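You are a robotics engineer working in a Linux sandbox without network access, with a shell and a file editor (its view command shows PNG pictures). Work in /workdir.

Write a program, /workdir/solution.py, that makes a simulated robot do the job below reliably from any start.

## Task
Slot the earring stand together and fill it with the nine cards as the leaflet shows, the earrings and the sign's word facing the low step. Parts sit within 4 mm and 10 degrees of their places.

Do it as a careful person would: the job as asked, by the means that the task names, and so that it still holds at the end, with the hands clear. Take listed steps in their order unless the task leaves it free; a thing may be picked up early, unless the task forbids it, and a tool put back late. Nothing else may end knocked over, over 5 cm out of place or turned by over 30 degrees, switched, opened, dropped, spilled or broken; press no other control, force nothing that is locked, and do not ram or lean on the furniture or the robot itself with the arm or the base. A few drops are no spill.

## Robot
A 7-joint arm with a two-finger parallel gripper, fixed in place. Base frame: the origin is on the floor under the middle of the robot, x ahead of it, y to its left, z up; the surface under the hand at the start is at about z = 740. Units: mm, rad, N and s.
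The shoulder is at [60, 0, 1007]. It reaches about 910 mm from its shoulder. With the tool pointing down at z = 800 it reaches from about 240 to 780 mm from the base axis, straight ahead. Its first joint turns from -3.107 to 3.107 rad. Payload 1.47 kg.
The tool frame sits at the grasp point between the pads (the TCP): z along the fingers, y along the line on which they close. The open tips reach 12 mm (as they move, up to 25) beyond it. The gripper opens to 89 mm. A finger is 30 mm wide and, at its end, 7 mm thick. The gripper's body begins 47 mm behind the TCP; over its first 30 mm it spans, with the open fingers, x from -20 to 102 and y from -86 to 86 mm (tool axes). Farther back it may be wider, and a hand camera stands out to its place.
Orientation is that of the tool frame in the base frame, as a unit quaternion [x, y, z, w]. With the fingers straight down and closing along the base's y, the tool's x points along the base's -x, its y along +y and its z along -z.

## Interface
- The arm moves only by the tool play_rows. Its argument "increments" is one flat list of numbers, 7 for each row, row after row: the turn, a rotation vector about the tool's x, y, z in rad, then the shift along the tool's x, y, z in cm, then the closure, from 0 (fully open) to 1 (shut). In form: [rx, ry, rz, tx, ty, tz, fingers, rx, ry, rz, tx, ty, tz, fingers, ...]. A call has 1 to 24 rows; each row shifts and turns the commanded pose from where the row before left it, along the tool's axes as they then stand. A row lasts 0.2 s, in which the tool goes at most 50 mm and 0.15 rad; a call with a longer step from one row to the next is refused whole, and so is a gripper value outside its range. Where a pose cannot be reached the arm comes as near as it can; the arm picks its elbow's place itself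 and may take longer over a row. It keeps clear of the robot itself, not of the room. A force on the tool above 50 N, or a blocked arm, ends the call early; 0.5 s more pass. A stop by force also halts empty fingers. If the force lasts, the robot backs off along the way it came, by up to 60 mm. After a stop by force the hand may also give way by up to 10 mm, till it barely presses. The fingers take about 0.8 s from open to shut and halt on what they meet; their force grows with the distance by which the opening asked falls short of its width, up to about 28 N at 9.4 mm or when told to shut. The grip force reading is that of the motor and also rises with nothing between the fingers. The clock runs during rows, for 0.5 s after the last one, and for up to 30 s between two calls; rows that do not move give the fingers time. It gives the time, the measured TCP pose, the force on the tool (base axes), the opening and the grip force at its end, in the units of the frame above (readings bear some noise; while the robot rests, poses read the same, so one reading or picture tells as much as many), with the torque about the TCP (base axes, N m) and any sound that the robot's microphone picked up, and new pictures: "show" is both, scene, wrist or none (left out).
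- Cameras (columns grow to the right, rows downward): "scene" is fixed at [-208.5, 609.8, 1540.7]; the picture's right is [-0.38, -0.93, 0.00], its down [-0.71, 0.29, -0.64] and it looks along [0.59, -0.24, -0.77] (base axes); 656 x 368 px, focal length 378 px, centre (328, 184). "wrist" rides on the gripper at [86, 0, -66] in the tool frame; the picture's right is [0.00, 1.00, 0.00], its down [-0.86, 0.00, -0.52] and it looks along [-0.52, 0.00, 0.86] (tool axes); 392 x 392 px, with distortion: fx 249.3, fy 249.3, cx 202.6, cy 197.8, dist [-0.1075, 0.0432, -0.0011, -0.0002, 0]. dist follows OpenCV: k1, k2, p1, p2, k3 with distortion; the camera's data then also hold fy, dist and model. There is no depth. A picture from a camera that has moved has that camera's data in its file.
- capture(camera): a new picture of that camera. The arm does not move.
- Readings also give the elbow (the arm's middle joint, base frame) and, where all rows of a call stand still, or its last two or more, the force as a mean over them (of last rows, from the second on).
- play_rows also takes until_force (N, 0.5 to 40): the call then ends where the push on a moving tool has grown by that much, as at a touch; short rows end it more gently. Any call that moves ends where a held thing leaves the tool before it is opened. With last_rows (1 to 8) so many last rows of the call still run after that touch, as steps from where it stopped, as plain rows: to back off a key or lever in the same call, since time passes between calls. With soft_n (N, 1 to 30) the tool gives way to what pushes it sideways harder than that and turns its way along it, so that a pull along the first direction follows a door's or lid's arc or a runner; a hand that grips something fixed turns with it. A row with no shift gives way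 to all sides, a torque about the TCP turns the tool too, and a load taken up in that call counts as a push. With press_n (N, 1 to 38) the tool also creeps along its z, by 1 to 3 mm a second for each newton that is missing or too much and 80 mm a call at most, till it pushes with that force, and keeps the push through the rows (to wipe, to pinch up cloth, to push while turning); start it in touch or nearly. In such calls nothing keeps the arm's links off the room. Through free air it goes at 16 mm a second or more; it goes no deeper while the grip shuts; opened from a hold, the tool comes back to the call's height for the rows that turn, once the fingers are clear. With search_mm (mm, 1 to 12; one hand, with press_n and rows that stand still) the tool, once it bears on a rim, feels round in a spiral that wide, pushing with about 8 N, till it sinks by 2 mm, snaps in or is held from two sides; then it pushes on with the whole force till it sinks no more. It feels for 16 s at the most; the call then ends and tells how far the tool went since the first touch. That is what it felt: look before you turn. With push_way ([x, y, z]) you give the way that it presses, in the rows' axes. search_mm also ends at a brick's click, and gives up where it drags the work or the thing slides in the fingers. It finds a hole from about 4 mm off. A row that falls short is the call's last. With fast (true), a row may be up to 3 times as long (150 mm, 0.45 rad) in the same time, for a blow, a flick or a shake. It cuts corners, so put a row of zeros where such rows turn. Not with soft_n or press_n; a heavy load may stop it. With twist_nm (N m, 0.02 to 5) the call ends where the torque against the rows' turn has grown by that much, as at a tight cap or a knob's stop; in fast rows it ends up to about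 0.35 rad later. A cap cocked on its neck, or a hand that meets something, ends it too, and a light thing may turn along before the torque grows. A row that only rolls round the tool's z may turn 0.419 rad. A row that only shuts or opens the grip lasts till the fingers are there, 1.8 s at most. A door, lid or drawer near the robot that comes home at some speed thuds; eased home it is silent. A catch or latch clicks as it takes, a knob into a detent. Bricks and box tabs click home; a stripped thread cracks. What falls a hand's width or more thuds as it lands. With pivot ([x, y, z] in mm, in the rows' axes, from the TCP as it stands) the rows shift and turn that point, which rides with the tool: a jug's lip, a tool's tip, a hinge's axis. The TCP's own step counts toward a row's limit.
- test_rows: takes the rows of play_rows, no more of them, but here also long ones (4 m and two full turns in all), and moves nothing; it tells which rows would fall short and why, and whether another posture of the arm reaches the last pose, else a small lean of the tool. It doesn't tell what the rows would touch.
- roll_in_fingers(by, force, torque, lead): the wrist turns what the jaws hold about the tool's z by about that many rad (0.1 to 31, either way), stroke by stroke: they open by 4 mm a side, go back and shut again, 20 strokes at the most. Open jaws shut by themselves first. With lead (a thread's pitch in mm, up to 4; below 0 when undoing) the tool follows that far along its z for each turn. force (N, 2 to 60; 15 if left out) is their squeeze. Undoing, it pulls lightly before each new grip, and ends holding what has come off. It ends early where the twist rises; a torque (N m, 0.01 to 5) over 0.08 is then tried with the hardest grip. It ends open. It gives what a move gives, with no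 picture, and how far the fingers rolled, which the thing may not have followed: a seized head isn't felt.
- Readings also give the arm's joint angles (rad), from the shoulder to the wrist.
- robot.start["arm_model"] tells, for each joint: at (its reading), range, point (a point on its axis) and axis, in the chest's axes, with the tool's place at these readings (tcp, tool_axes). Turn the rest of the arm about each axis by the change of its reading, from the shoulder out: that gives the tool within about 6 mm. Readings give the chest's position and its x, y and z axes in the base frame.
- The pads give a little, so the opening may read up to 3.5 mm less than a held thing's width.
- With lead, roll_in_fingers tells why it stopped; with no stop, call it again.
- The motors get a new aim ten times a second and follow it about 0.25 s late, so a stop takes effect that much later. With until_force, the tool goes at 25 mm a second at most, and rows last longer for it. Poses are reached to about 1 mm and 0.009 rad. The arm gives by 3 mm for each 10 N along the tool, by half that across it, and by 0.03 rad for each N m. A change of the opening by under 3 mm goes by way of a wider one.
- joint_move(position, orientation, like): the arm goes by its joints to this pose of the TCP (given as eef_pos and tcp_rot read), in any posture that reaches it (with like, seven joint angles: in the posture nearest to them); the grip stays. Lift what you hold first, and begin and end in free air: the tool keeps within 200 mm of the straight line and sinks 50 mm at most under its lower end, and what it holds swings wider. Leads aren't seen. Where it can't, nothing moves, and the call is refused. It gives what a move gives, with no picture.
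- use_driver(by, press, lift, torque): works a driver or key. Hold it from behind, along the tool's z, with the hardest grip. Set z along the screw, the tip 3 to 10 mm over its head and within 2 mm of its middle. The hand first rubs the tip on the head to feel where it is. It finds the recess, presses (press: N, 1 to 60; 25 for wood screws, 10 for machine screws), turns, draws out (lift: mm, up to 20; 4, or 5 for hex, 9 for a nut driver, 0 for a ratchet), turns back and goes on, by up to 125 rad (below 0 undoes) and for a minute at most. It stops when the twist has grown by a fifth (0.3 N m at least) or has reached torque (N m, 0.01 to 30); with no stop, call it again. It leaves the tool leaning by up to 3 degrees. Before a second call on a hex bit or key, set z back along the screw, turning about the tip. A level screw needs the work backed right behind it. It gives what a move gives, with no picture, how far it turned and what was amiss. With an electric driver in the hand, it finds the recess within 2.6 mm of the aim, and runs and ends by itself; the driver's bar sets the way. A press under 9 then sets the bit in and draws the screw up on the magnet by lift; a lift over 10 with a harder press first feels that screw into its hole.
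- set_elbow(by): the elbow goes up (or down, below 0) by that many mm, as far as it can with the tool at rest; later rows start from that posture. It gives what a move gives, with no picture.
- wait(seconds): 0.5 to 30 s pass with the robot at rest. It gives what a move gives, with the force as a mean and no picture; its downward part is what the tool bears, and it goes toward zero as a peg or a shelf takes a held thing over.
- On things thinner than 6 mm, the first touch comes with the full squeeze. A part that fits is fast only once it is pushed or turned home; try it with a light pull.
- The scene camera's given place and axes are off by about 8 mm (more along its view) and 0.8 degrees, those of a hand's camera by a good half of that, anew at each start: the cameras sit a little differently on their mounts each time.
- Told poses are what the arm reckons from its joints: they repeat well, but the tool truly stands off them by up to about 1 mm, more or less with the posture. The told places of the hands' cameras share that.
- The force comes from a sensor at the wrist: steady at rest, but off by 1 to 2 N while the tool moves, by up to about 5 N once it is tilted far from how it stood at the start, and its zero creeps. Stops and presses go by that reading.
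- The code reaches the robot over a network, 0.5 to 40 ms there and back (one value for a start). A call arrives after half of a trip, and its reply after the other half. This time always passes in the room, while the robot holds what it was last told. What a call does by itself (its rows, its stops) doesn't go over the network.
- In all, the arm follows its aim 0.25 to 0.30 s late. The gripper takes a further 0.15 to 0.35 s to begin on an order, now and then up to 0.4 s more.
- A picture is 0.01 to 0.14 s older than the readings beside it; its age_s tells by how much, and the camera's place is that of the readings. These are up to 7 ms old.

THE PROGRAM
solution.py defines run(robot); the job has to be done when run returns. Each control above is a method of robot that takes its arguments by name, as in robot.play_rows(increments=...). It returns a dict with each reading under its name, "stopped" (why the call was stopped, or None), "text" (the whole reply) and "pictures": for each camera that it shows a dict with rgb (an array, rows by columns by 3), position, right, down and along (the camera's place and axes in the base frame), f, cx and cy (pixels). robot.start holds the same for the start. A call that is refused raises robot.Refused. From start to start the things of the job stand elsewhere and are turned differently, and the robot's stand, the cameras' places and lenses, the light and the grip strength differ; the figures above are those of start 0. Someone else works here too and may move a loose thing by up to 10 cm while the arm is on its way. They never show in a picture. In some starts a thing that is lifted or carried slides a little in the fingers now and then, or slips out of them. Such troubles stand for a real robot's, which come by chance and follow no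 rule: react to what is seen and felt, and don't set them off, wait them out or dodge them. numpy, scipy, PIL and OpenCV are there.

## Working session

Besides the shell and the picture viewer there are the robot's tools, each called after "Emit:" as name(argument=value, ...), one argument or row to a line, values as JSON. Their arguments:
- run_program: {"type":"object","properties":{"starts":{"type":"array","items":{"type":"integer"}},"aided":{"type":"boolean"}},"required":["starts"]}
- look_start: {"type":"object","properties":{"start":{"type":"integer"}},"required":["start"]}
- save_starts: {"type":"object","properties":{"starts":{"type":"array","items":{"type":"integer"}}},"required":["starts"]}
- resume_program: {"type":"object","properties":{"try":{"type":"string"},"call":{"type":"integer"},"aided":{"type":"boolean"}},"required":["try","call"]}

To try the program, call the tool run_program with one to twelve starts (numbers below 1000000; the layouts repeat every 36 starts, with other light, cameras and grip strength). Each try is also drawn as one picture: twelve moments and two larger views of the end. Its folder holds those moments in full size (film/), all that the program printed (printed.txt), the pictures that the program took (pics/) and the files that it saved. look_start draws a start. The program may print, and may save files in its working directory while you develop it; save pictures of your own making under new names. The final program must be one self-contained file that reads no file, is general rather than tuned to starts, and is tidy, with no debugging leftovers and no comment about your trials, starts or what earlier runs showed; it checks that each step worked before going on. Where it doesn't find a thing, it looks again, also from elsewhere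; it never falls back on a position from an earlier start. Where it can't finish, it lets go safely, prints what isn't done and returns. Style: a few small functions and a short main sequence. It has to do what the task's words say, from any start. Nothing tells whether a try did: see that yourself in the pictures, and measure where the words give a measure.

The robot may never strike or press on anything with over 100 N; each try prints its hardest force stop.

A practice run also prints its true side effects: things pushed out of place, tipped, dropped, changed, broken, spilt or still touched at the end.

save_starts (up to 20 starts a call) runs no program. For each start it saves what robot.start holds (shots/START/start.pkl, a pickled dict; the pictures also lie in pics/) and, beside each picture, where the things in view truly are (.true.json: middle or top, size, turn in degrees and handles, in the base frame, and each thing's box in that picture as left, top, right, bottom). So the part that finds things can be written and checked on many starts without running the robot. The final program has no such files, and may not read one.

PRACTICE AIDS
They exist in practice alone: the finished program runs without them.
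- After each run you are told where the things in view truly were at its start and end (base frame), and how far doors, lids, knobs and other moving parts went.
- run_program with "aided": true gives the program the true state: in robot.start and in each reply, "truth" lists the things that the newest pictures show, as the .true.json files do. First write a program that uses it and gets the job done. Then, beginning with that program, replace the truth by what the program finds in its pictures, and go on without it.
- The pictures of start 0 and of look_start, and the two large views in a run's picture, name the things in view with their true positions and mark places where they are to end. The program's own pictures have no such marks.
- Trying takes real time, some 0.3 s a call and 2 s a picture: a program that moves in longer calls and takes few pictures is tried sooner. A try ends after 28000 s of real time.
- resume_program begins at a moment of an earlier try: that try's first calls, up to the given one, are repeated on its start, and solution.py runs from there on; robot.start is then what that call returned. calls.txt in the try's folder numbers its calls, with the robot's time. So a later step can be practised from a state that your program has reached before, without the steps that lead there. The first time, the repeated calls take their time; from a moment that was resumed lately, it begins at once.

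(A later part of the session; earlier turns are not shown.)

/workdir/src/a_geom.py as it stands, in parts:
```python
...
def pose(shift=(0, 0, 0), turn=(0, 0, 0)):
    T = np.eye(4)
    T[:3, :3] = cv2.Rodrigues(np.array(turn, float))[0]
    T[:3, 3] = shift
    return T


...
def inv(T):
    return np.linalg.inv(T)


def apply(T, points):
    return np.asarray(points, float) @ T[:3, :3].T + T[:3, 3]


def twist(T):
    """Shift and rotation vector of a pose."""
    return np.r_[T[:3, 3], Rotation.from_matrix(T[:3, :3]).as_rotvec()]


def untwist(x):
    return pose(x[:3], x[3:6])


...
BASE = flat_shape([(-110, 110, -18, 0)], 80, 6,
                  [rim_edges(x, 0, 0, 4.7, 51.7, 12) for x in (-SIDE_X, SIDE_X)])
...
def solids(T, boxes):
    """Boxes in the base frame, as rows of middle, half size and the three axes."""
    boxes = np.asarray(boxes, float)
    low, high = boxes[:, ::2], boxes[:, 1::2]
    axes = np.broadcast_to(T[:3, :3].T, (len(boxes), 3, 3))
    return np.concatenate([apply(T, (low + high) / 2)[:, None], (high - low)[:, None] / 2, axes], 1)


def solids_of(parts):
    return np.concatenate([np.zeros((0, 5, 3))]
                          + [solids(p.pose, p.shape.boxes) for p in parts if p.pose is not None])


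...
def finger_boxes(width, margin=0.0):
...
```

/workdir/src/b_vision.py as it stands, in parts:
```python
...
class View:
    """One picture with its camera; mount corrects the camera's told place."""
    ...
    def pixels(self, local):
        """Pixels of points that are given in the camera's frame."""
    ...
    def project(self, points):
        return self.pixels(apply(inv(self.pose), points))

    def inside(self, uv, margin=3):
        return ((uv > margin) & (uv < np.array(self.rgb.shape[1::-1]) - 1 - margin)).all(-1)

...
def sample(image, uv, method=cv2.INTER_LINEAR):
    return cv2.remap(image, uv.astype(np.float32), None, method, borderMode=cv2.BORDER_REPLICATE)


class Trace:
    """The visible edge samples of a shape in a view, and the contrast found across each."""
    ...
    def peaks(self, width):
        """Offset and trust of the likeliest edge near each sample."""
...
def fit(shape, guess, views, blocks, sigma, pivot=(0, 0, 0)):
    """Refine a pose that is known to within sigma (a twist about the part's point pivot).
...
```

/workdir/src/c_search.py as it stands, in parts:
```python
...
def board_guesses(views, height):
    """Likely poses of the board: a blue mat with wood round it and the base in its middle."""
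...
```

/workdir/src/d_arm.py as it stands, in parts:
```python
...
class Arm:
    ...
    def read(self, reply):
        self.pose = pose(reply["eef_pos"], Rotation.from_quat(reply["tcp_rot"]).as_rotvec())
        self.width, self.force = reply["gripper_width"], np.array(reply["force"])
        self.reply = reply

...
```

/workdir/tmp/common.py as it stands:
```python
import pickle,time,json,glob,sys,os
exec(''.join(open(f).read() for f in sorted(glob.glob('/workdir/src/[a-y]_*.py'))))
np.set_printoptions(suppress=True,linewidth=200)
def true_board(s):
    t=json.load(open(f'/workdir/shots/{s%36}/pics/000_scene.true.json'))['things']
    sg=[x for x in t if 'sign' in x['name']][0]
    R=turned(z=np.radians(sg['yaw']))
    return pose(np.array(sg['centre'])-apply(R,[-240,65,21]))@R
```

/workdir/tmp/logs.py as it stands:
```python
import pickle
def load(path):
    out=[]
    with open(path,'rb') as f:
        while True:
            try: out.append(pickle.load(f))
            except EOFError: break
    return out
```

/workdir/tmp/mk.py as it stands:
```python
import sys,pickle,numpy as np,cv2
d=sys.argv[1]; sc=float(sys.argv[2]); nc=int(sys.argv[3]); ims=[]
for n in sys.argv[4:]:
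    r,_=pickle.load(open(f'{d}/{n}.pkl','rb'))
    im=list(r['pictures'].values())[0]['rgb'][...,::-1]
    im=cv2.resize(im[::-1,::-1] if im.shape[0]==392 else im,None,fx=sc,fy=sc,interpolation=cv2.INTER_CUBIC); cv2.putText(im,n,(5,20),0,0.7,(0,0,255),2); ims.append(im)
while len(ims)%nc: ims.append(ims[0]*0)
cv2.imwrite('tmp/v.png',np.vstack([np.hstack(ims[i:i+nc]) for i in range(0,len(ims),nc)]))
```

View /workdir/tmp/m.png

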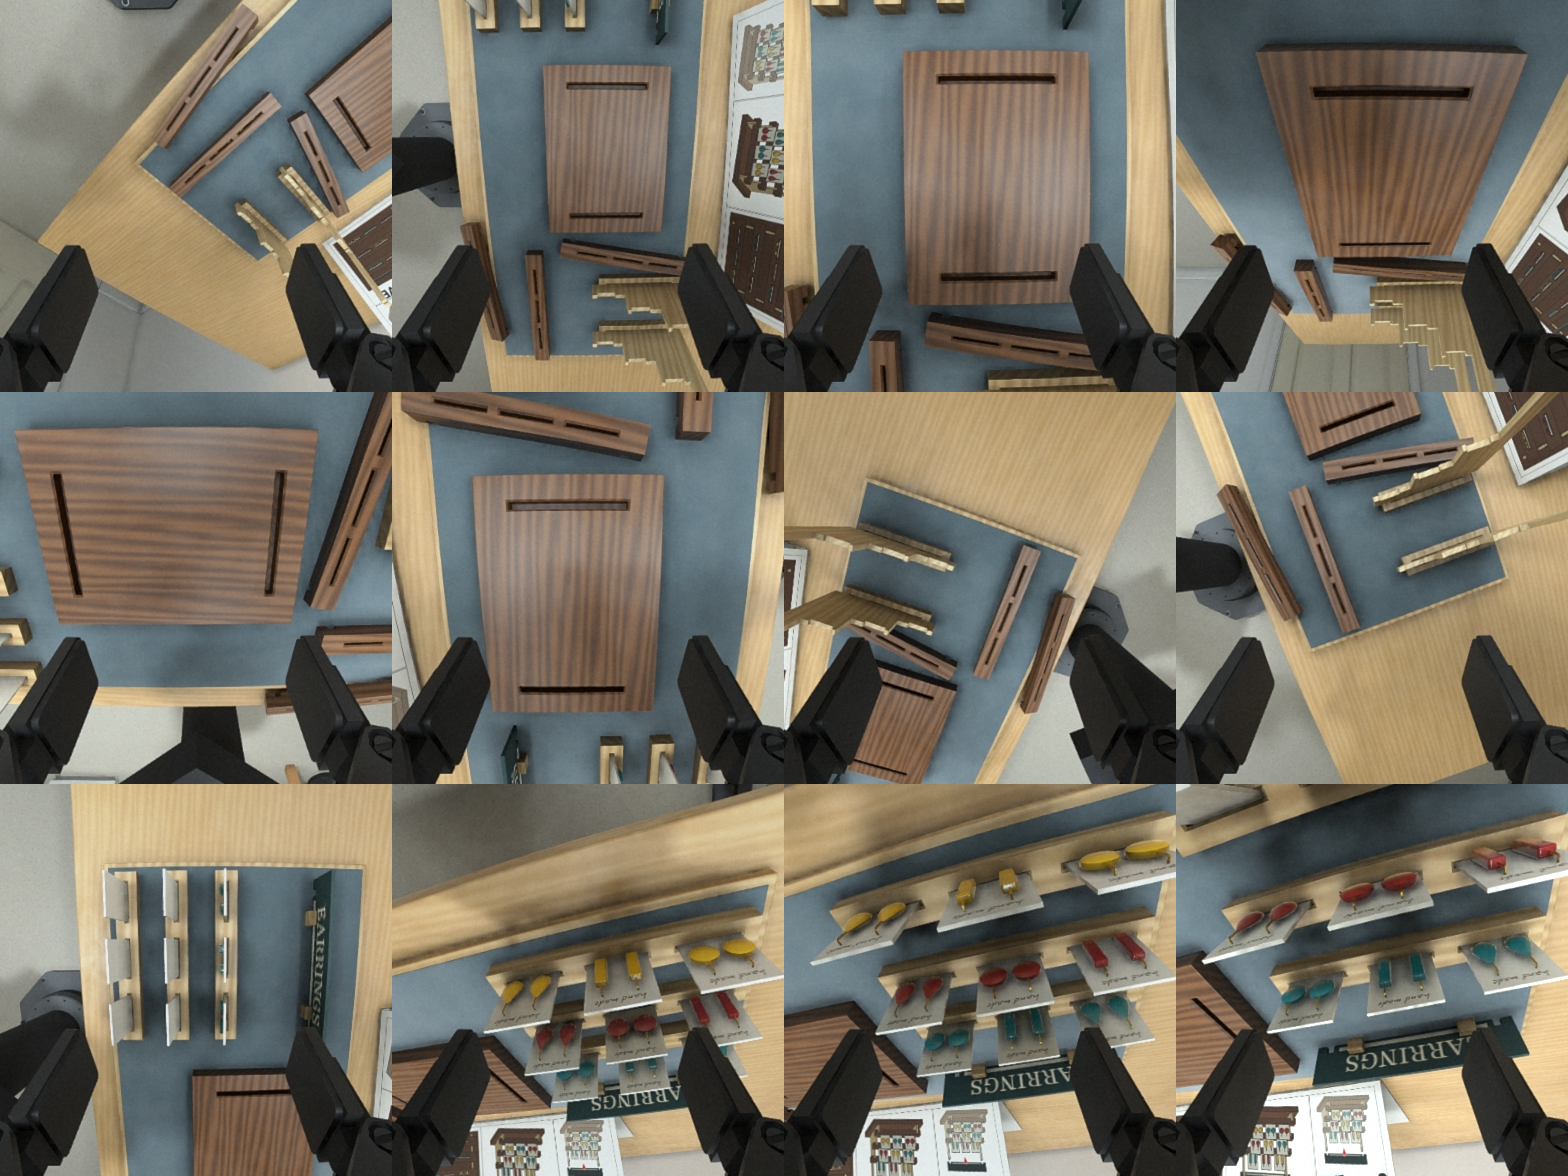

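```bash
cd /workdir; python -c "
exec(open('tmp/logs.py').read())
import numpy as np
np.set_printoptions(suppress=True,linewidth=200)
for s in (5,9,13,35):
  L=load(f'runs/008_start{s}/log.pkl'); print(s,L[0][2]['chest position'])
  for n,k,r in L:
    if 'joint angles' in r:
        p=np.array(r['eef_pos'])-np.array(L[0][2]['chest position'])-[60,0,0]
        print('  ',round(r['time'],1),np.round(r['joint angles'],2),'b',round(np.arctan2(p[1],p[0]),2),'r',round(np.hypot(*p[:2])),'z',round(p[2]),r['stopped'], r.get(\"joints allow a turn about the tool's z of\"))
"; cat runs/008_start5/printed.txt | tail -12
```

```text
5 [0.0, -0.1, 1007.0]
   0.0 [ 0.76  0.04  0.03  1.82  0.    1.28 -2.35] b 0.79 r 490 z 22 None None
   5.0 [ 0.51  0.08 -0.18  1.86  0.33  1.12 -1.38] b 0.45 r 526 z 4 None [4.363, -1.571]
   7.3 [ 0.43  0.24 -0.16  2.07  0.73  0.83 -1.8 ] b 0.42 r 530 z -124 None [4.887, -1.222]
   10.1 [ 0.88  0.58 -0.3   1.5  -0.04  1.23 -0.94] b 0.58 r 580 z -124 None [4.538, -2.269]
   14.8 [ 1.07  0.22 -0.58  2.07  0.08  0.76  0.45] b 0.49 r 527 z -115 None [3.142, -3.665]
   19.2 [ 1.23  0.64 -0.8   1.58  0.15  1.26  2.01] b 0.51 r 554 z -115 None [1.571, -5.411]
   22.5 [ 1.23 -0.35 -1.02  2.14 -0.64  1.23  1.7 ] b -0.05 r 444 z -5 None [1.396, -5.061]
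   27.8 [ 1.44 -1.32 -1.17  2.12 -0.85  1.43 -0.71] b -0.12 r 437 z -5 None [4.712, -2.618]
   28.8 [ 1.44 -1.32 -1.17  2.12 -0.85  1.43 -0.71] b -0.12 r 437 z -5 None [4.712, -2.618]
   33.1 [ 2.92 -1.01 -1.69  1.63 -0.91  1.04 -0.27] b 0.84 r 639 z -55 None [3.491, -2.793]
   34.8 [ 3.06 -1.14 -1.59  1.45 -1.01  1.39 -0.53] b 0.87 r 628 z -55 None [3.491, -2.443]
9 [0.0, -0.0, 1007.0]
   0.0 [ 1.05 -0.7  -0.46  2.41 -0.29  1.38 -2.4 ] b 0.45 r 302 z 16 None None
   3.8 [ 1.09  0.54 -0.42  1.25  0.52  1.43 -1.71] b 0.92 r 620 z 4 None [4.887, -1.396]
   6.3 [ 0.98  0.67 -0.35  1.43  0.76  1.24 -1.97] b 0.9 r 628 z -125 None [5.061, -1.222]
   9.1 [ 1.46  0.85 -0.55  1.16  0.17  1.29 -1.35] b 1.05 r 648 z -125 None [4.712, -1.92]
   13.9 [ 1.66  0.62 -0.86  1.68  0.55  0.94 -0.17] b 0.95 r 613 z -114 None [3.491, -3.142]
   18.4 [ 1.71  1.06 -1.14  1.19  0.57  1.39  1.53] b 0.98 r 637 z -115 None [1.571, -5.061]
   21.8 [ 1.51  0.69 -1.26  1.56  0.48  1.15  0.68] b 0.51 r 609 z -5 None [2.618, -4.014]
   27.2 [ 0.69  0.58 -0.61  1.28  0.75  1.54 -1.96] b 0.45 r 608 z -5 None [5.061, -1.222]
   28.1 [ 0.69  0.58 -0.61  1.28  0.75  1.54 -1.95] b 0.45 r 608 z -5 None [5.061, -1.222]
   32.5 [ 1.47  0.55 -0.36  1.43  0.63  1.11 -1.44] b 1.32 r 655 z -54 None [4.712, -1.745]
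   37.5 [ 1.73  0.47 -0.29  1.82 -0.05  0.75 -2.15] b 1.42 r 591 z -155 None [4.887, -1.047]
   39.4 [ 1.63  0.6  -0.26  1.61 -0.01  0.82 -2.24] b 1.37 r 637 z -155 None [5.76, -1.047]
   41.2 [ 1.56  0.76 -0.27  1.34  0.04  0.92 -2.31] b 1.33 r 682 z -155 None [5.76, -0.873]
13 [0.0, -0.0, 1007.1]
   0.0 [ 0.86 -0.32  0.02  2.14  0.    1.32 -2.27] b 0.88 r 386 z 37 None None
   3.9 [ 0.89  0.3   0.12  1.57  0.28  1.22 -1.45] b 1.1 r 581 z 4 None [4.538, -1.571]
   6.3 [ 0.82  0.44  0.12  1.77  0.55  0.94 -1.76] b 1.07 r 587 z -125 None [5.061, -2.269]
   9.2 [ 1.36  0.72 -0.07  1.25 -0.18  1.3  -1.  ] b 1.23 r 623 z -125 None [4.538, -2.269]
   14.1 [ 1.44  0.35 -0.32  1.87  0.07  0.8   0.32] b 1.14 r 578 z -115 None [3.316, -3.491]
   18.5 [ 1.69  0.74 -0.62  1.35  0.08  1.29  1.93] b 1.16 r 603 z -115 None [1.396, -5.411]
   22.0 [ 1.52  0.12 -0.8   1.89 -0.22  1.06  1.26] b 0.65 r 528 z -5 None [2.618, -4.363]
   27.4 [ 2.4  -0.48 -1.78  1.82 -0.01  1.15 -1.43] b 0.59 r 523 z -5 None [4.712, -2.269]
   28.4 [ 2.4  -0.47 -1.78  1.82 -0.01  1.15 -1.43] b 0.59 r 523 z -5 None [4.712, -2.269]
   31.4 [ 3.06 -0.78 -1.59  1.81 -0.54  1.05 -0.68] b 1.25 r 566 z -5 None [3.84, -2.443]
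35 [-0.1, -0.2, 1007.1]
   0.0 [ 1.88 -0.33  0.02  2.1   0.    1.37 -1.25] b 1.9 r 383 z 54 None None
   4.0 [ 1.48 -0.12 -0.49  2.06  0.26  1.13 -1.47] b 1.1 r 463 z 5 None [4.538, -1.571]
   6.4 [ 1.41  0.11 -0.53  2.24  0.73  0.9  -1.97] b 1.08 r 469 z -125 None [5.061, -1.047]
   9.2 [ 1.84  0.35 -0.55  1.89 -0.04  1.08 -1.02] b 1.27 r 506 z -125 None [4.363, -2.094]
   14.0 [ 1.85 -0.03 -0.68  2.34 -0.11  0.7   0.46] b 1.15 r 460 z -115 None [2.443, -3.491]
   18.4 [ 1.98  0.34 -0.74  1.94 -0.1   1.11  2.09] b 1.17 r 486 z -115 None [1.396, -5.236]
   21.8 [ 1.78 -0.53 -0.94  2.25 -0.76  1.25  1.59] b 0.53 r 422 z -5 None [1.571, -4.887]
   27.2 [ 2.08 -1.4  -1.14  2.06 -0.85  1.58 -0.86] b 0.46 r 423 z -5 None [4.887, -2.443]
   28.1 [ 2.08 -1.4  -1.14  2.07 -0.85  1.57 -0.86] b 0.46 r 423 z -5 None [4.887, -2.443]
   33.5 [ 1.96  0.15 -0.49  2.02  0.53  0.8  -1.22] b 1.58 r 554 z -55 None [4.363, -1.745]
   38.5 [ 2.18  0.27 -0.41  2.1  -0.12  0.74 -1.78] b 1.73 r 511 z -155 None [1.047, -1.396]
   40.2 [ 2.08  0.36 -0.4   1.98 -0.07  0.74 -1.91] b 1.65 r 546 z -155 None [2.094, -1.222]
   42.0 [ 2.    0.47 -0.42  1.84  0.    0.78 -2.04] b 1.58 r 583 z -155 None [3.491, -1.222]
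  File "solution.py", line 597, in run
    _run(_Rec(robot))
    ~~~~^^^^^^^^^^^^^
  File "solution.py", line 578, in run
    b.look_from(b.over(*v)); print(v,twist(inv(a.aim)@a.pose).round(4),a.reply['joint angles'],a.stretch(a.pose).round(),a.span)
    ~~~~~~~~~~~^^^^^^^^^^^^
  File "solution.py", line 560, in look_from
    self.travel(self.arm.within_reach(tool))
    ~~~~~~~~~~~^^^^^^^^^^^^^^^^^^^^^^^^^^^^^
  File "solution.py", line 553, in travel
    raise Trouble("the arm was stopped on its way")
<run_path>.Trouble: the arm was stopped on its way
```

```bash
cd /workdir; cat >> tmp/common.py <<'EOF'

def load(path):
    out=[]
    with open(path,'rb') as f:
        while True:
            try: out.append(pickle.load(f))
            except EOFError: break
    return out
def views_of(L,mount=np.eye(4)):
    out=[]
    for i,(n,k,r) in enumerate(L):
        if 'eef_pos' in r: last=r
        if r.get('pictures') and 'wrist' in r['pictures']:
            T=pose(last['eef_pos'],Rotation.from_quat(last['tcp_rot']).as_rotvec())
            v=View(r['pictures']['wrist'],mount,solids(T,finger_boxes(last['gripper_width'],1.5))); v.tool=T; v.call=i; v.truth=r.get('truth'); v.width=last['gripper_width']; out.append(v)
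    return out
def draw(v,items,sc=1.7,blocks=None,flip=True):
    im=cv2.resize(v.rgb[...,::-1].astype('u1'),None,fx=sc,fy=sc,interpolation=cv2.INTER_CUBIC)
    for it in items:
        shape,T=it[:2]; col=it[2] if len(it)>2 else (0,0,255)
        bl=np.concatenate([np.zeros((0,5,3))]+[solids(o[1],o[0].boxes) for o in items if o is not it]) if blocks is None else blocks
        for u in Trace(v,shape,T,bl,2).uv: cv2.circle(im,tuple(np.rint(((u+.5)*sc-.5)*16).astype(int)),12,col,-1,cv2.LINE_AA,4)
    return np.ascontiguousarray(im[::-1,::-1]) if flip else im
def sheet(ims,nc,path='tmp/v.png'):
    ims=list(ims)
    while len(ims)%nc: ims.append(ims[0]*0)
    cv2.imwrite(path,np.vstack([np.hstack(ims[i:i+nc]) for i in range(0,len(ims),nc)]))
EOF
cat > tmp/cal.py <<'EOF'
exec(open('tmp/common.py').read())
NONE=solids_of([])
def level(x): return pose(x[:3],(0,0,x[3]))
def solve_mount(sightings, base):
    traces=[Trace(v,BASE,T,NONE,4) for v,T in sightings]
    found=[t.peaks(1.3) for t in traces]
    def errors(x):
        rows=[x[:6]/([8]*3+[.012]*3)*.3, x[8:9]*0.03]
        for t,(offset,trust) in zip(traces,found):
            uv=t.view.pixels(apply(inv(t.view.told@untwist(x))@base@level(x[6:]),t.local))
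            rows.append((np.sum((uv-t.uv)*t.normal,1)-offset)*trust*t.weight)
        return np.concatenate(rows)
    r=least_squares(errors,np.zeros(10),x_scale=[1]*3+[.004]*3+[1]*3+[.005])
    r=least_squares(errors,r.x,loss='cauchy',f_scale=.4,x_scale=[1]*3+[.004]*3+[1]*3+[.005])
    return r
for s in (0,5,6,9,13,14,17,24,28,29,31,35):
    L=load(f'runs/008_start{s}/log.pkl'); V=views_of(L)
    t=time.time()
    g=board_guesses([View(L[0][2]['pictures']['scene'],np.eye(4))],752)[0]
    g1=board_guesses([V[1]],752)[0]
    TB=true_board(s)
    T=g1@pose((0,0,18)); S=[]; sc=[]
    for v in V[1:6]:
        T1,k=fit(BASE,T,[v],NONE,[8,8,6,.01,.01,.025]); T1,k=fit(BASE,T1,[v],NONE,[2,2,4,.015,.015,.01]); S.append((v,T1)); sc.append(k)
        T=T1
    print(s,twist(inv(TB)@g1)[[0,1,5]].round(2),np.round(sc,2),round(time.time()-t,1))
    for sub in ([0,1,2,3,4],[0,1,2,3]):
        r=solve_mount([S[i] for i in sub],TB@pose((0,0,18)))
        print('   ',(r.x*[1,1,1,1e3,1e3,1e3,1,1,1,1e3]).round(2),np.median(abs(r.fun)).round(2),np.mean(abs(r.fun)>.7).round(2))
EOF
python tmp/cal.py
```

```text
0 [  1.12 -12.07  -0.  ] [0.82 0.81 0.78 0.81 0.81] 1.0
    [ 3.69  2.35  1.11  1.13 12.84  9.45 -1.21 -0.16  0.26 -2.68] 0.12 0.01
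    [ 3.44  2.22  1.1   1.04 14.31  5.85 -1.35 -0.14  0.25  1.17] 0.12 0.01
5 [-3. -1. -0.] [0.85 0.84 0.85 0.82 0.83] 1.0
    [ -2.44   2.6    0.33  -2.21  -5.46   2.31  -0.64  -1.09   0.5  -10.11] 0.14 0.0
    [ -2.48   2.5    0.38  -2.85  -5.47   3.45  -0.54  -1.17   0.56 -11.33] 0.14 0.0
6 [ 6.78  4.9  -0.  ] [0.77 0.77 0.75 0.76 0.77] 1.0
    [-2.04  1.18  0.07  4.02 -1.71  2.7   0.33  1.18  0.49 -7.63] 0.15 0.04
    [-1.87  1.08  0.02  3.32 -1.35  1.01  0.43  1.39  0.55 -5.8 ] 0.15 0.02
9 [ 1.12  4.9  -0.  ] [0.85 0.82 0.85 0.83 0.81] 1.0
    [-1.86  0.01 -0.37 -2.79 -1.45  9.33 -0.42 -0.11 -0.45 -2.4 ] 0.16 0.04
    [ -0.43   0.52  -0.32  -2.45  -8.66  26.52   0.04  -0.54  -0.36 -20.91] 0.15 0.03
13 [ 4.66  4.19 -0.  ] [0.76 0.76 0.77 0.77 0.76] 1.0
    [ -1.5   -1.8    9.71  -6.12   0.61  11.79  -0.66  -1.2    0.63 -11.06] 0.15 0.03
    [ -1.22  -1.64   9.7   -5.87  -1.13  16.32  -0.51  -1.32   0.69 -15.74] 0.16 0.03
14 [ 0.42 -0.05 -0.  ] [0.82 0.79 0.81 0.79 0.81] 1.0
    [ 2.34  2.85 -7.34 -2.39 -7.36 -0.04  0.3  -0.5   0.05 -1.12] 0.11 0.01
    [ 2.41  2.81 -7.3  -2.56 -6.89 -2.3   0.32 -0.4   0.06  0.95] 0.1 0.01
17 [18.09 -2.18 -0.05] [0.82 0.82 0.82 0.81 0.82] 1.0
    [-1.9  -3.15  8.48  1.16 -1.42  0.03  0.46 -1.24  0.78  3.76] 0.13 0.01
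    [-1.72 -3.15  8.43  0.86 -1.42 -1.59  0.51 -1.08  0.76  5.1 ] 0.13 0.0
24 [103.65   4.19  -0.  ] [0.28 0.3  0.39 0.35 0.38] 1.0
    [ -2.58 -11.3   14.11  10.72  -5.67   2.02  93.04  -1.24 -29.34  -9.05] 0.08 0.09
    [ -1.99 -12.49  14.85   9.57  -6.17   4.04  92.57  -0.91 -30.14 -10.67] 0.08 0.06
28 [-9.48  4.19 -0.  ] [0.81 0.79 0.78 0.77 0.74] 1.0
    [-8.61  0.4  -9.85 -5.49  7.62  0.83 -1.12 -1.13 -0.68 -2.21] 0.13 0.01
    [ -8.1    0.6   -9.89  -5.46   4.51   8.48  -0.73  -1.33  -0.63 -10.36] 0.12 0.01
29 [ 0.42 -7.12 -0.  ] [0.77 0.74 0.76 0.76 0.75] 1.0
    [ 3.88 -1.24  3.67 -8.02  7.92 -1.83  0.03 -0.72  0.56 -1.06] 0.16 0.04
    [  5.11  -0.83   3.72  -8.48   1.42  14.42   0.67  -0.98   0.6  -18.58] 0.15 0.03
31 [ 6.78 -6.42 -0.  ] [0.8  0.77 0.8  0.78 0.79] 1.0
    [ 2.9  -0.53  4.15  2.37  2.7   3.74  0.14  0.71  0.44 -2.06] 0.14 0.01
    [ 3.29 -0.32  4.07  2.25  0.89  8.41  0.44  0.52  0.59 -7.12] 0.14 0.01
35 [ 0.42  2.77 -0.  ] [0.84 0.82 0.81 0.81 0.81] 1.0
    [ -0.5    5.23 -12.04  -0.92  -2.45  10.76   1.51  -0.13   1.37  -6.62] 0.12 0.01
    [ -0.45   5.09 -12.05  -1.37  -1.69   7.41   1.46   0.11   1.31  -3.38] 0.12 0.01
```

```bash
cd /workdir; cat > tmp/t3.py <<'EOF'
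exec(open('tmp/common.py').read())
ims=[]
for s in (0,5,6,9,13,14,17,24,28,29,31,35):
    L=load(f'runs/008_start{s}/log.pkl'); V=views_of(L)
    im=draw(V[7],[],1.0,flip=False); cv2.putText(im,str(s),(5,20),0,.7,(0,0,255),2); ims.append(im)
sheet(ims,4)
EOF
python tmp/t3.py
```

```text
(no output)
```

View /workdir/tmp/v.png

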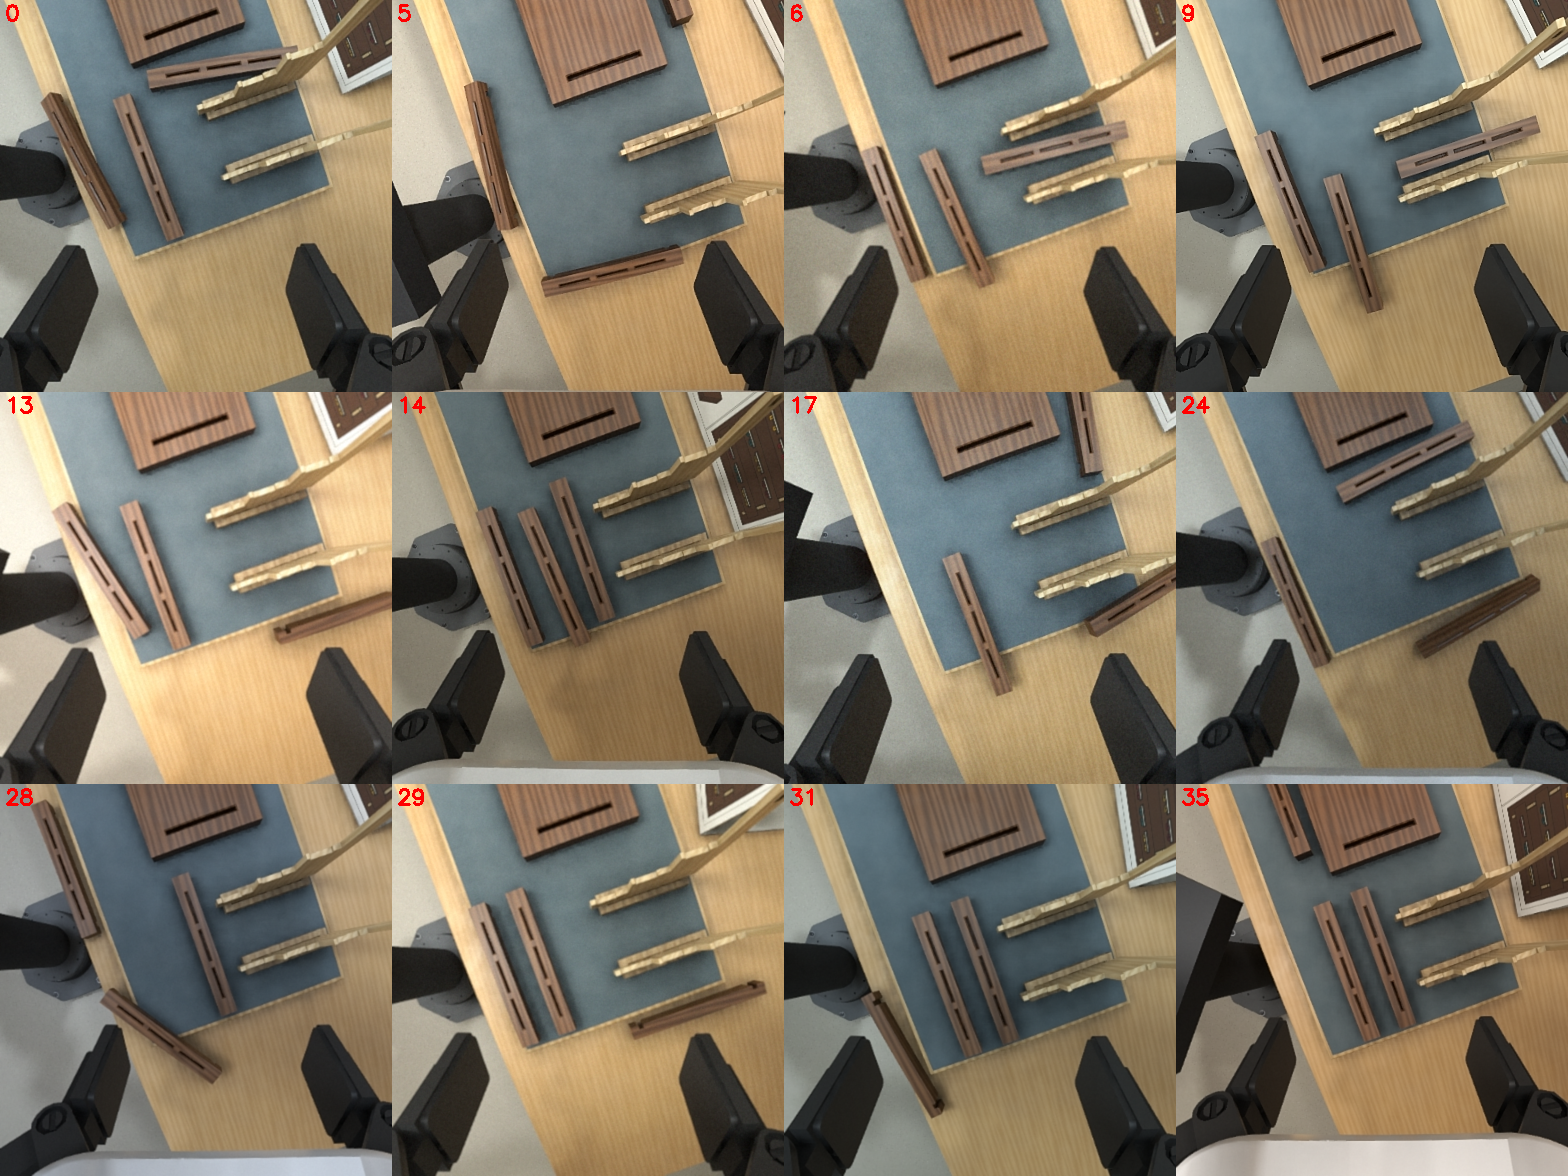

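```bash
cd /workdir; cat > tmp/t3.py <<'EOF'
exec(open('tmp/common.py').read())
ims=[]
for s in (0,5,6,9,13,14,17,24,28,29,31,35):
    L=load(f'runs/008_start{s}/log.pkl'); V=views_of(L); v=V[7]
    TB=true_board(s)
    pts=apply(TB,[(x,y,0) for x in range(-340,340,15) for y in range(-160,115,15)])
    uv=v.project(pts); c=sample(v.rgb,uv[v.inside(uv)][None])[0]
    c=c[np.argsort(c[:,0]/c[:,2])[:len(c)//2]]
    mat=np.median(c,0); print(s,mat,np.log(mat/mat[1]).round(2))
    rgb=cv2.GaussianBlur(v.rgb,(0,0),.8)*np.array([85,104,114])/mat
    r,g,b=np.moveaxis(np.log(rgb+12),2,0)
    w=(r-g)-.45*(g-b)-.12*np.maximum(g-np.log(125),0)
    im=cv2.applyColorMap(np.clip(w*1000+20,0,255).astype('u1'),cv2.COLORMAP_JET); cv2.putText(im,str(s),(5,20),0,.7,(0,0,255),2); ims.append(im)
sheet(ims,4)
EOF
python tmp/t3.py
```

```text
0 [ 86.8584   104.509766 112.46338 ] [-0.19  0.    0.07]
5 [108.62793  122.17334  124.359375] [-0.12  0.    0.02]
6 [115.26953 131.75    133.46875] [-0.13  0.    0.01]
9 [101.049805 120.4375   127.5625  ] [-0.18  0.    0.06]
13 [125.30957 139.70801 144.41406] [-0.11  0.    0.03]
14 [74.799805 85.94629  87.71875 ] [-0.14  0.    0.02]
17 [104.6084  125.86328 135.88818] [-0.18  0.    0.08]
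24 [73.31836 90.08984 99.16016] [-0.21  0.    0.1 ]
28 [72.578125 86.950195 98.04297 ] [-0.18  0.    0.12]
29 [100.96875 116.28125 118.46582] [-0.14  0.    0.02]
31 [73.81641  90.990234 98.34766 ] [-0.21  0.    0.08]
35 [82.69531 90.      90.61328] [-0.08  0.    0.01]/workdir/tmp/t3.py:8: RuntimeWarning: divide by zero encountered in divide
  c=c[np.argsort(c[:,0]/c[:,2])[:len(c)//2]]
```

View /workdir/tmp/v.png

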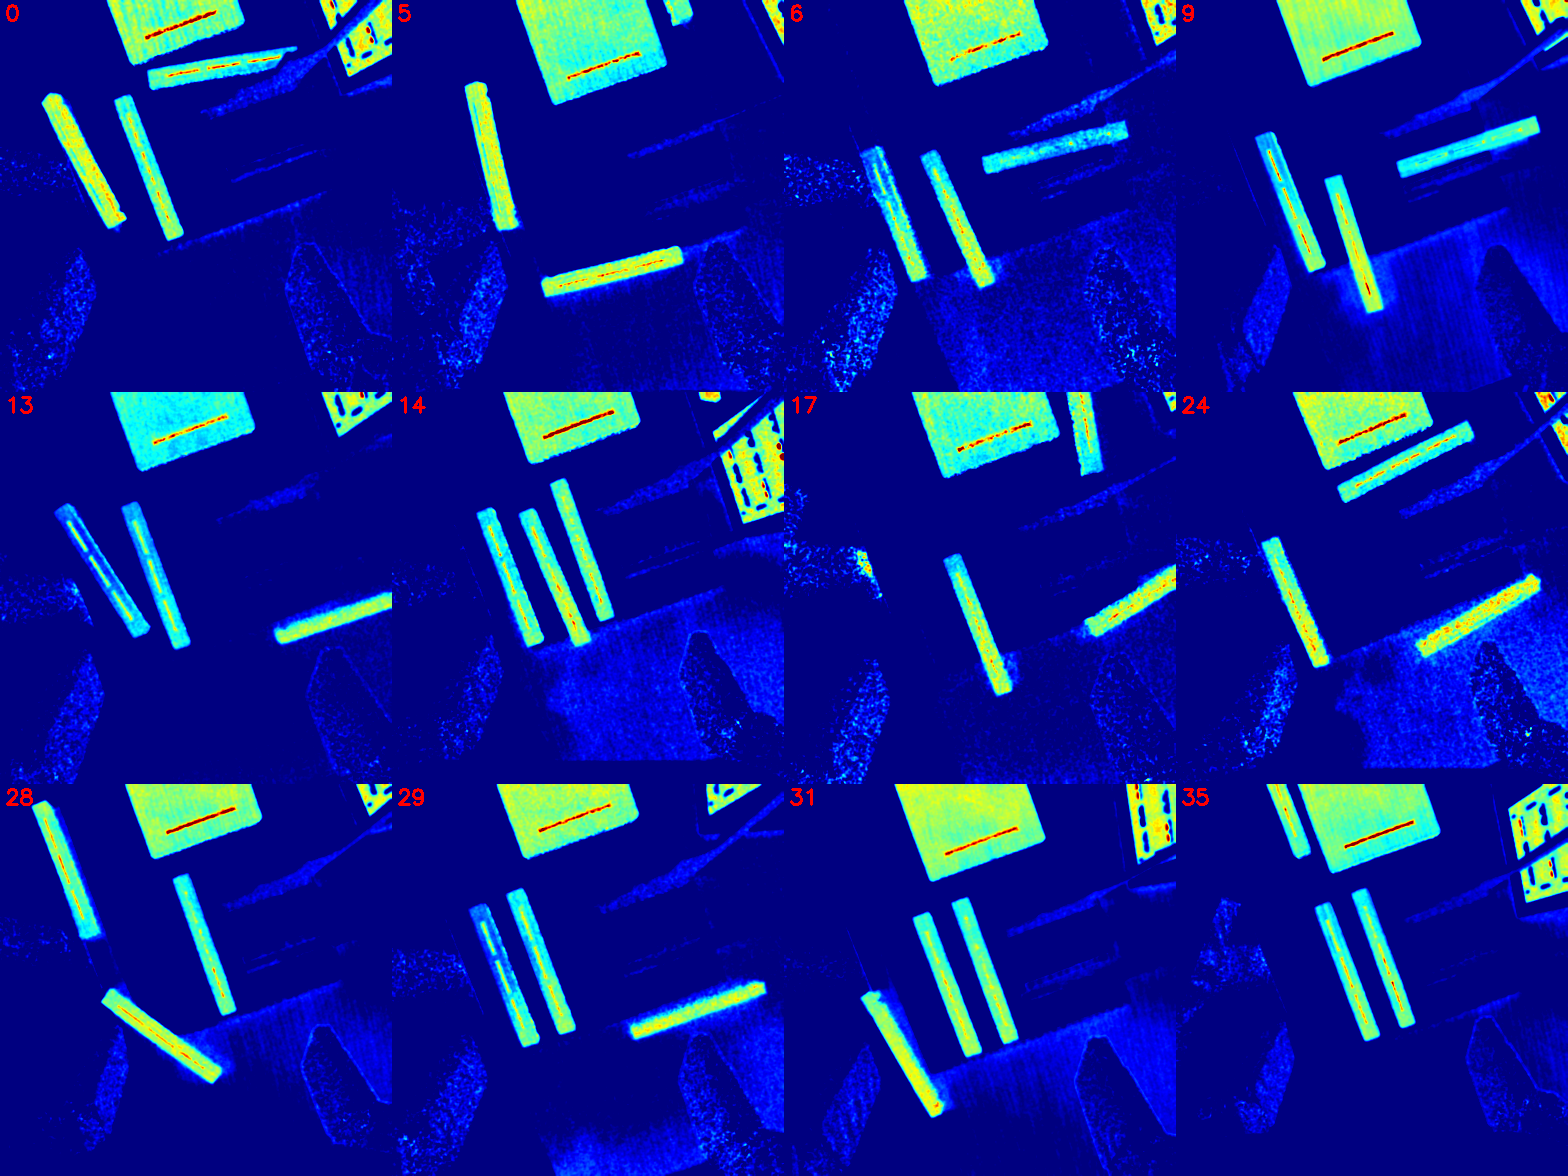

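```bash
cd /workdir; cat > tmp/t3.py <<'EOF'
exec(open('tmp/common.py').read())
for s in range(36):
    TB=true_board(s); p=apply(inv(TB),[60,0,1007])
    print(s,p.round(), round(np.hypot(p[0]+240,p[1]-65)), end=' | ' if s%3<2 else '\n')
EOF
python tmp/t3.py; ls runs/005_start8 runs/004_start8; python tmp/mk.py runs/005_start8 1.8 2 g0 g1 c0 s8
```

```text
0 [  97. -572.  255.] 721 | 1 [  97. -623.  255.] 766 | 2 [ 205. -505.  255.] 723
3 [ 147. -523.  255.] 703 | 4 [  97. -572.  255.] 721 | 5 [ 205. -505.  255.] 723
6 [  97. -572.  255.] 721 | 7 [  97. -523.  255.] 678 | 8 [ 147. -523.  255.] 703
9 [  97. -623.  255.] 766 | 10 [ 197. -573.  255.] 773 | 11 [  47. -573.  255.] 699
12 [  48. -523.  255.] 654 | 13 [ 197. -573.  255.] 773 | 14 [ 147. -622.  255.] 789
15 [  97. -523.  255.] 678 | 16 [  97. -523.  255.] 678 | 17 [  97. -523.  255.] 678
18 [  47. -573.  255.] 699 | 19 [  47. -472.  255.] 609 | 20 [ 197. -573.  255.] 773
21 [ 198. -523.  255.] 733 | 22 [  97. -473.  255.] 635 | 23 [ 147. -472.  255.] 663
24 [  47. -573.  255.] 699 | 25 [  48. -523.  255.] 654 | 26 [ 147. -472.  255.] 663
27 [ 147. -622.  255.] 789 | 28 [  47. -573.  255.] 699 | 29 [ 147. -573.  255.] 746
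30 [ 205. -505.  255.] 723 | 31 [  97. -572.  255.] 721 | 32 [ 198. -523.  255.] 733
33 [ 197. -573.  255.] 773 | 34 [ 155. -455.  255.] 653 | 35 [ 147. -472.  255.] 663
runs/004_start8:
base0.pkl
base1.pkl
calls.txt
cards0.pkl
cards1.pkl
cards2.pkl
film
film.png
leaf0.pkl
leaf1.pkl
leaf2.pkl
leaf3.pkl
leaf4.pkl
leaf5.pkl
leaf6.pkl
pics
printed.txt
rails0.pkl
rails1.pkl
side0.pkl
side1.pkl
side2.pkl
side3.pkl
sign.pkl
solution.py
v0.pkl

runs/005_start8:
b0.pkl
b1.pkl
b2.pkl
b3.pkl
b4.pkl
b5.pkl
b6.pkl
b7.pkl
b8.pkl
c0.pkl
c1.pkl
c2.pkl
c3.pkl
c4.pkl
calls.txt
f0.pkl
f1.pkl
f2.pkl
f3.pkl
f4.pkl
f5.pkl
film
film.png
g0.pkl
g1.pkl
g2.pkl
g3.pkl
g4.pkl
pics
printed.txt
r0.pkl
r1.pkl
r2.pkl
r3.pkl
r4.pkl
r5.pkl
s0.pkl
s1.pkl
s10.pkl
s11.pkl
s2.pkl
s3.pkl
s4.pkl
s5.pkl
s6.pkl
s7.pkl
s8.pkl
s9.pkl
solution.py
```

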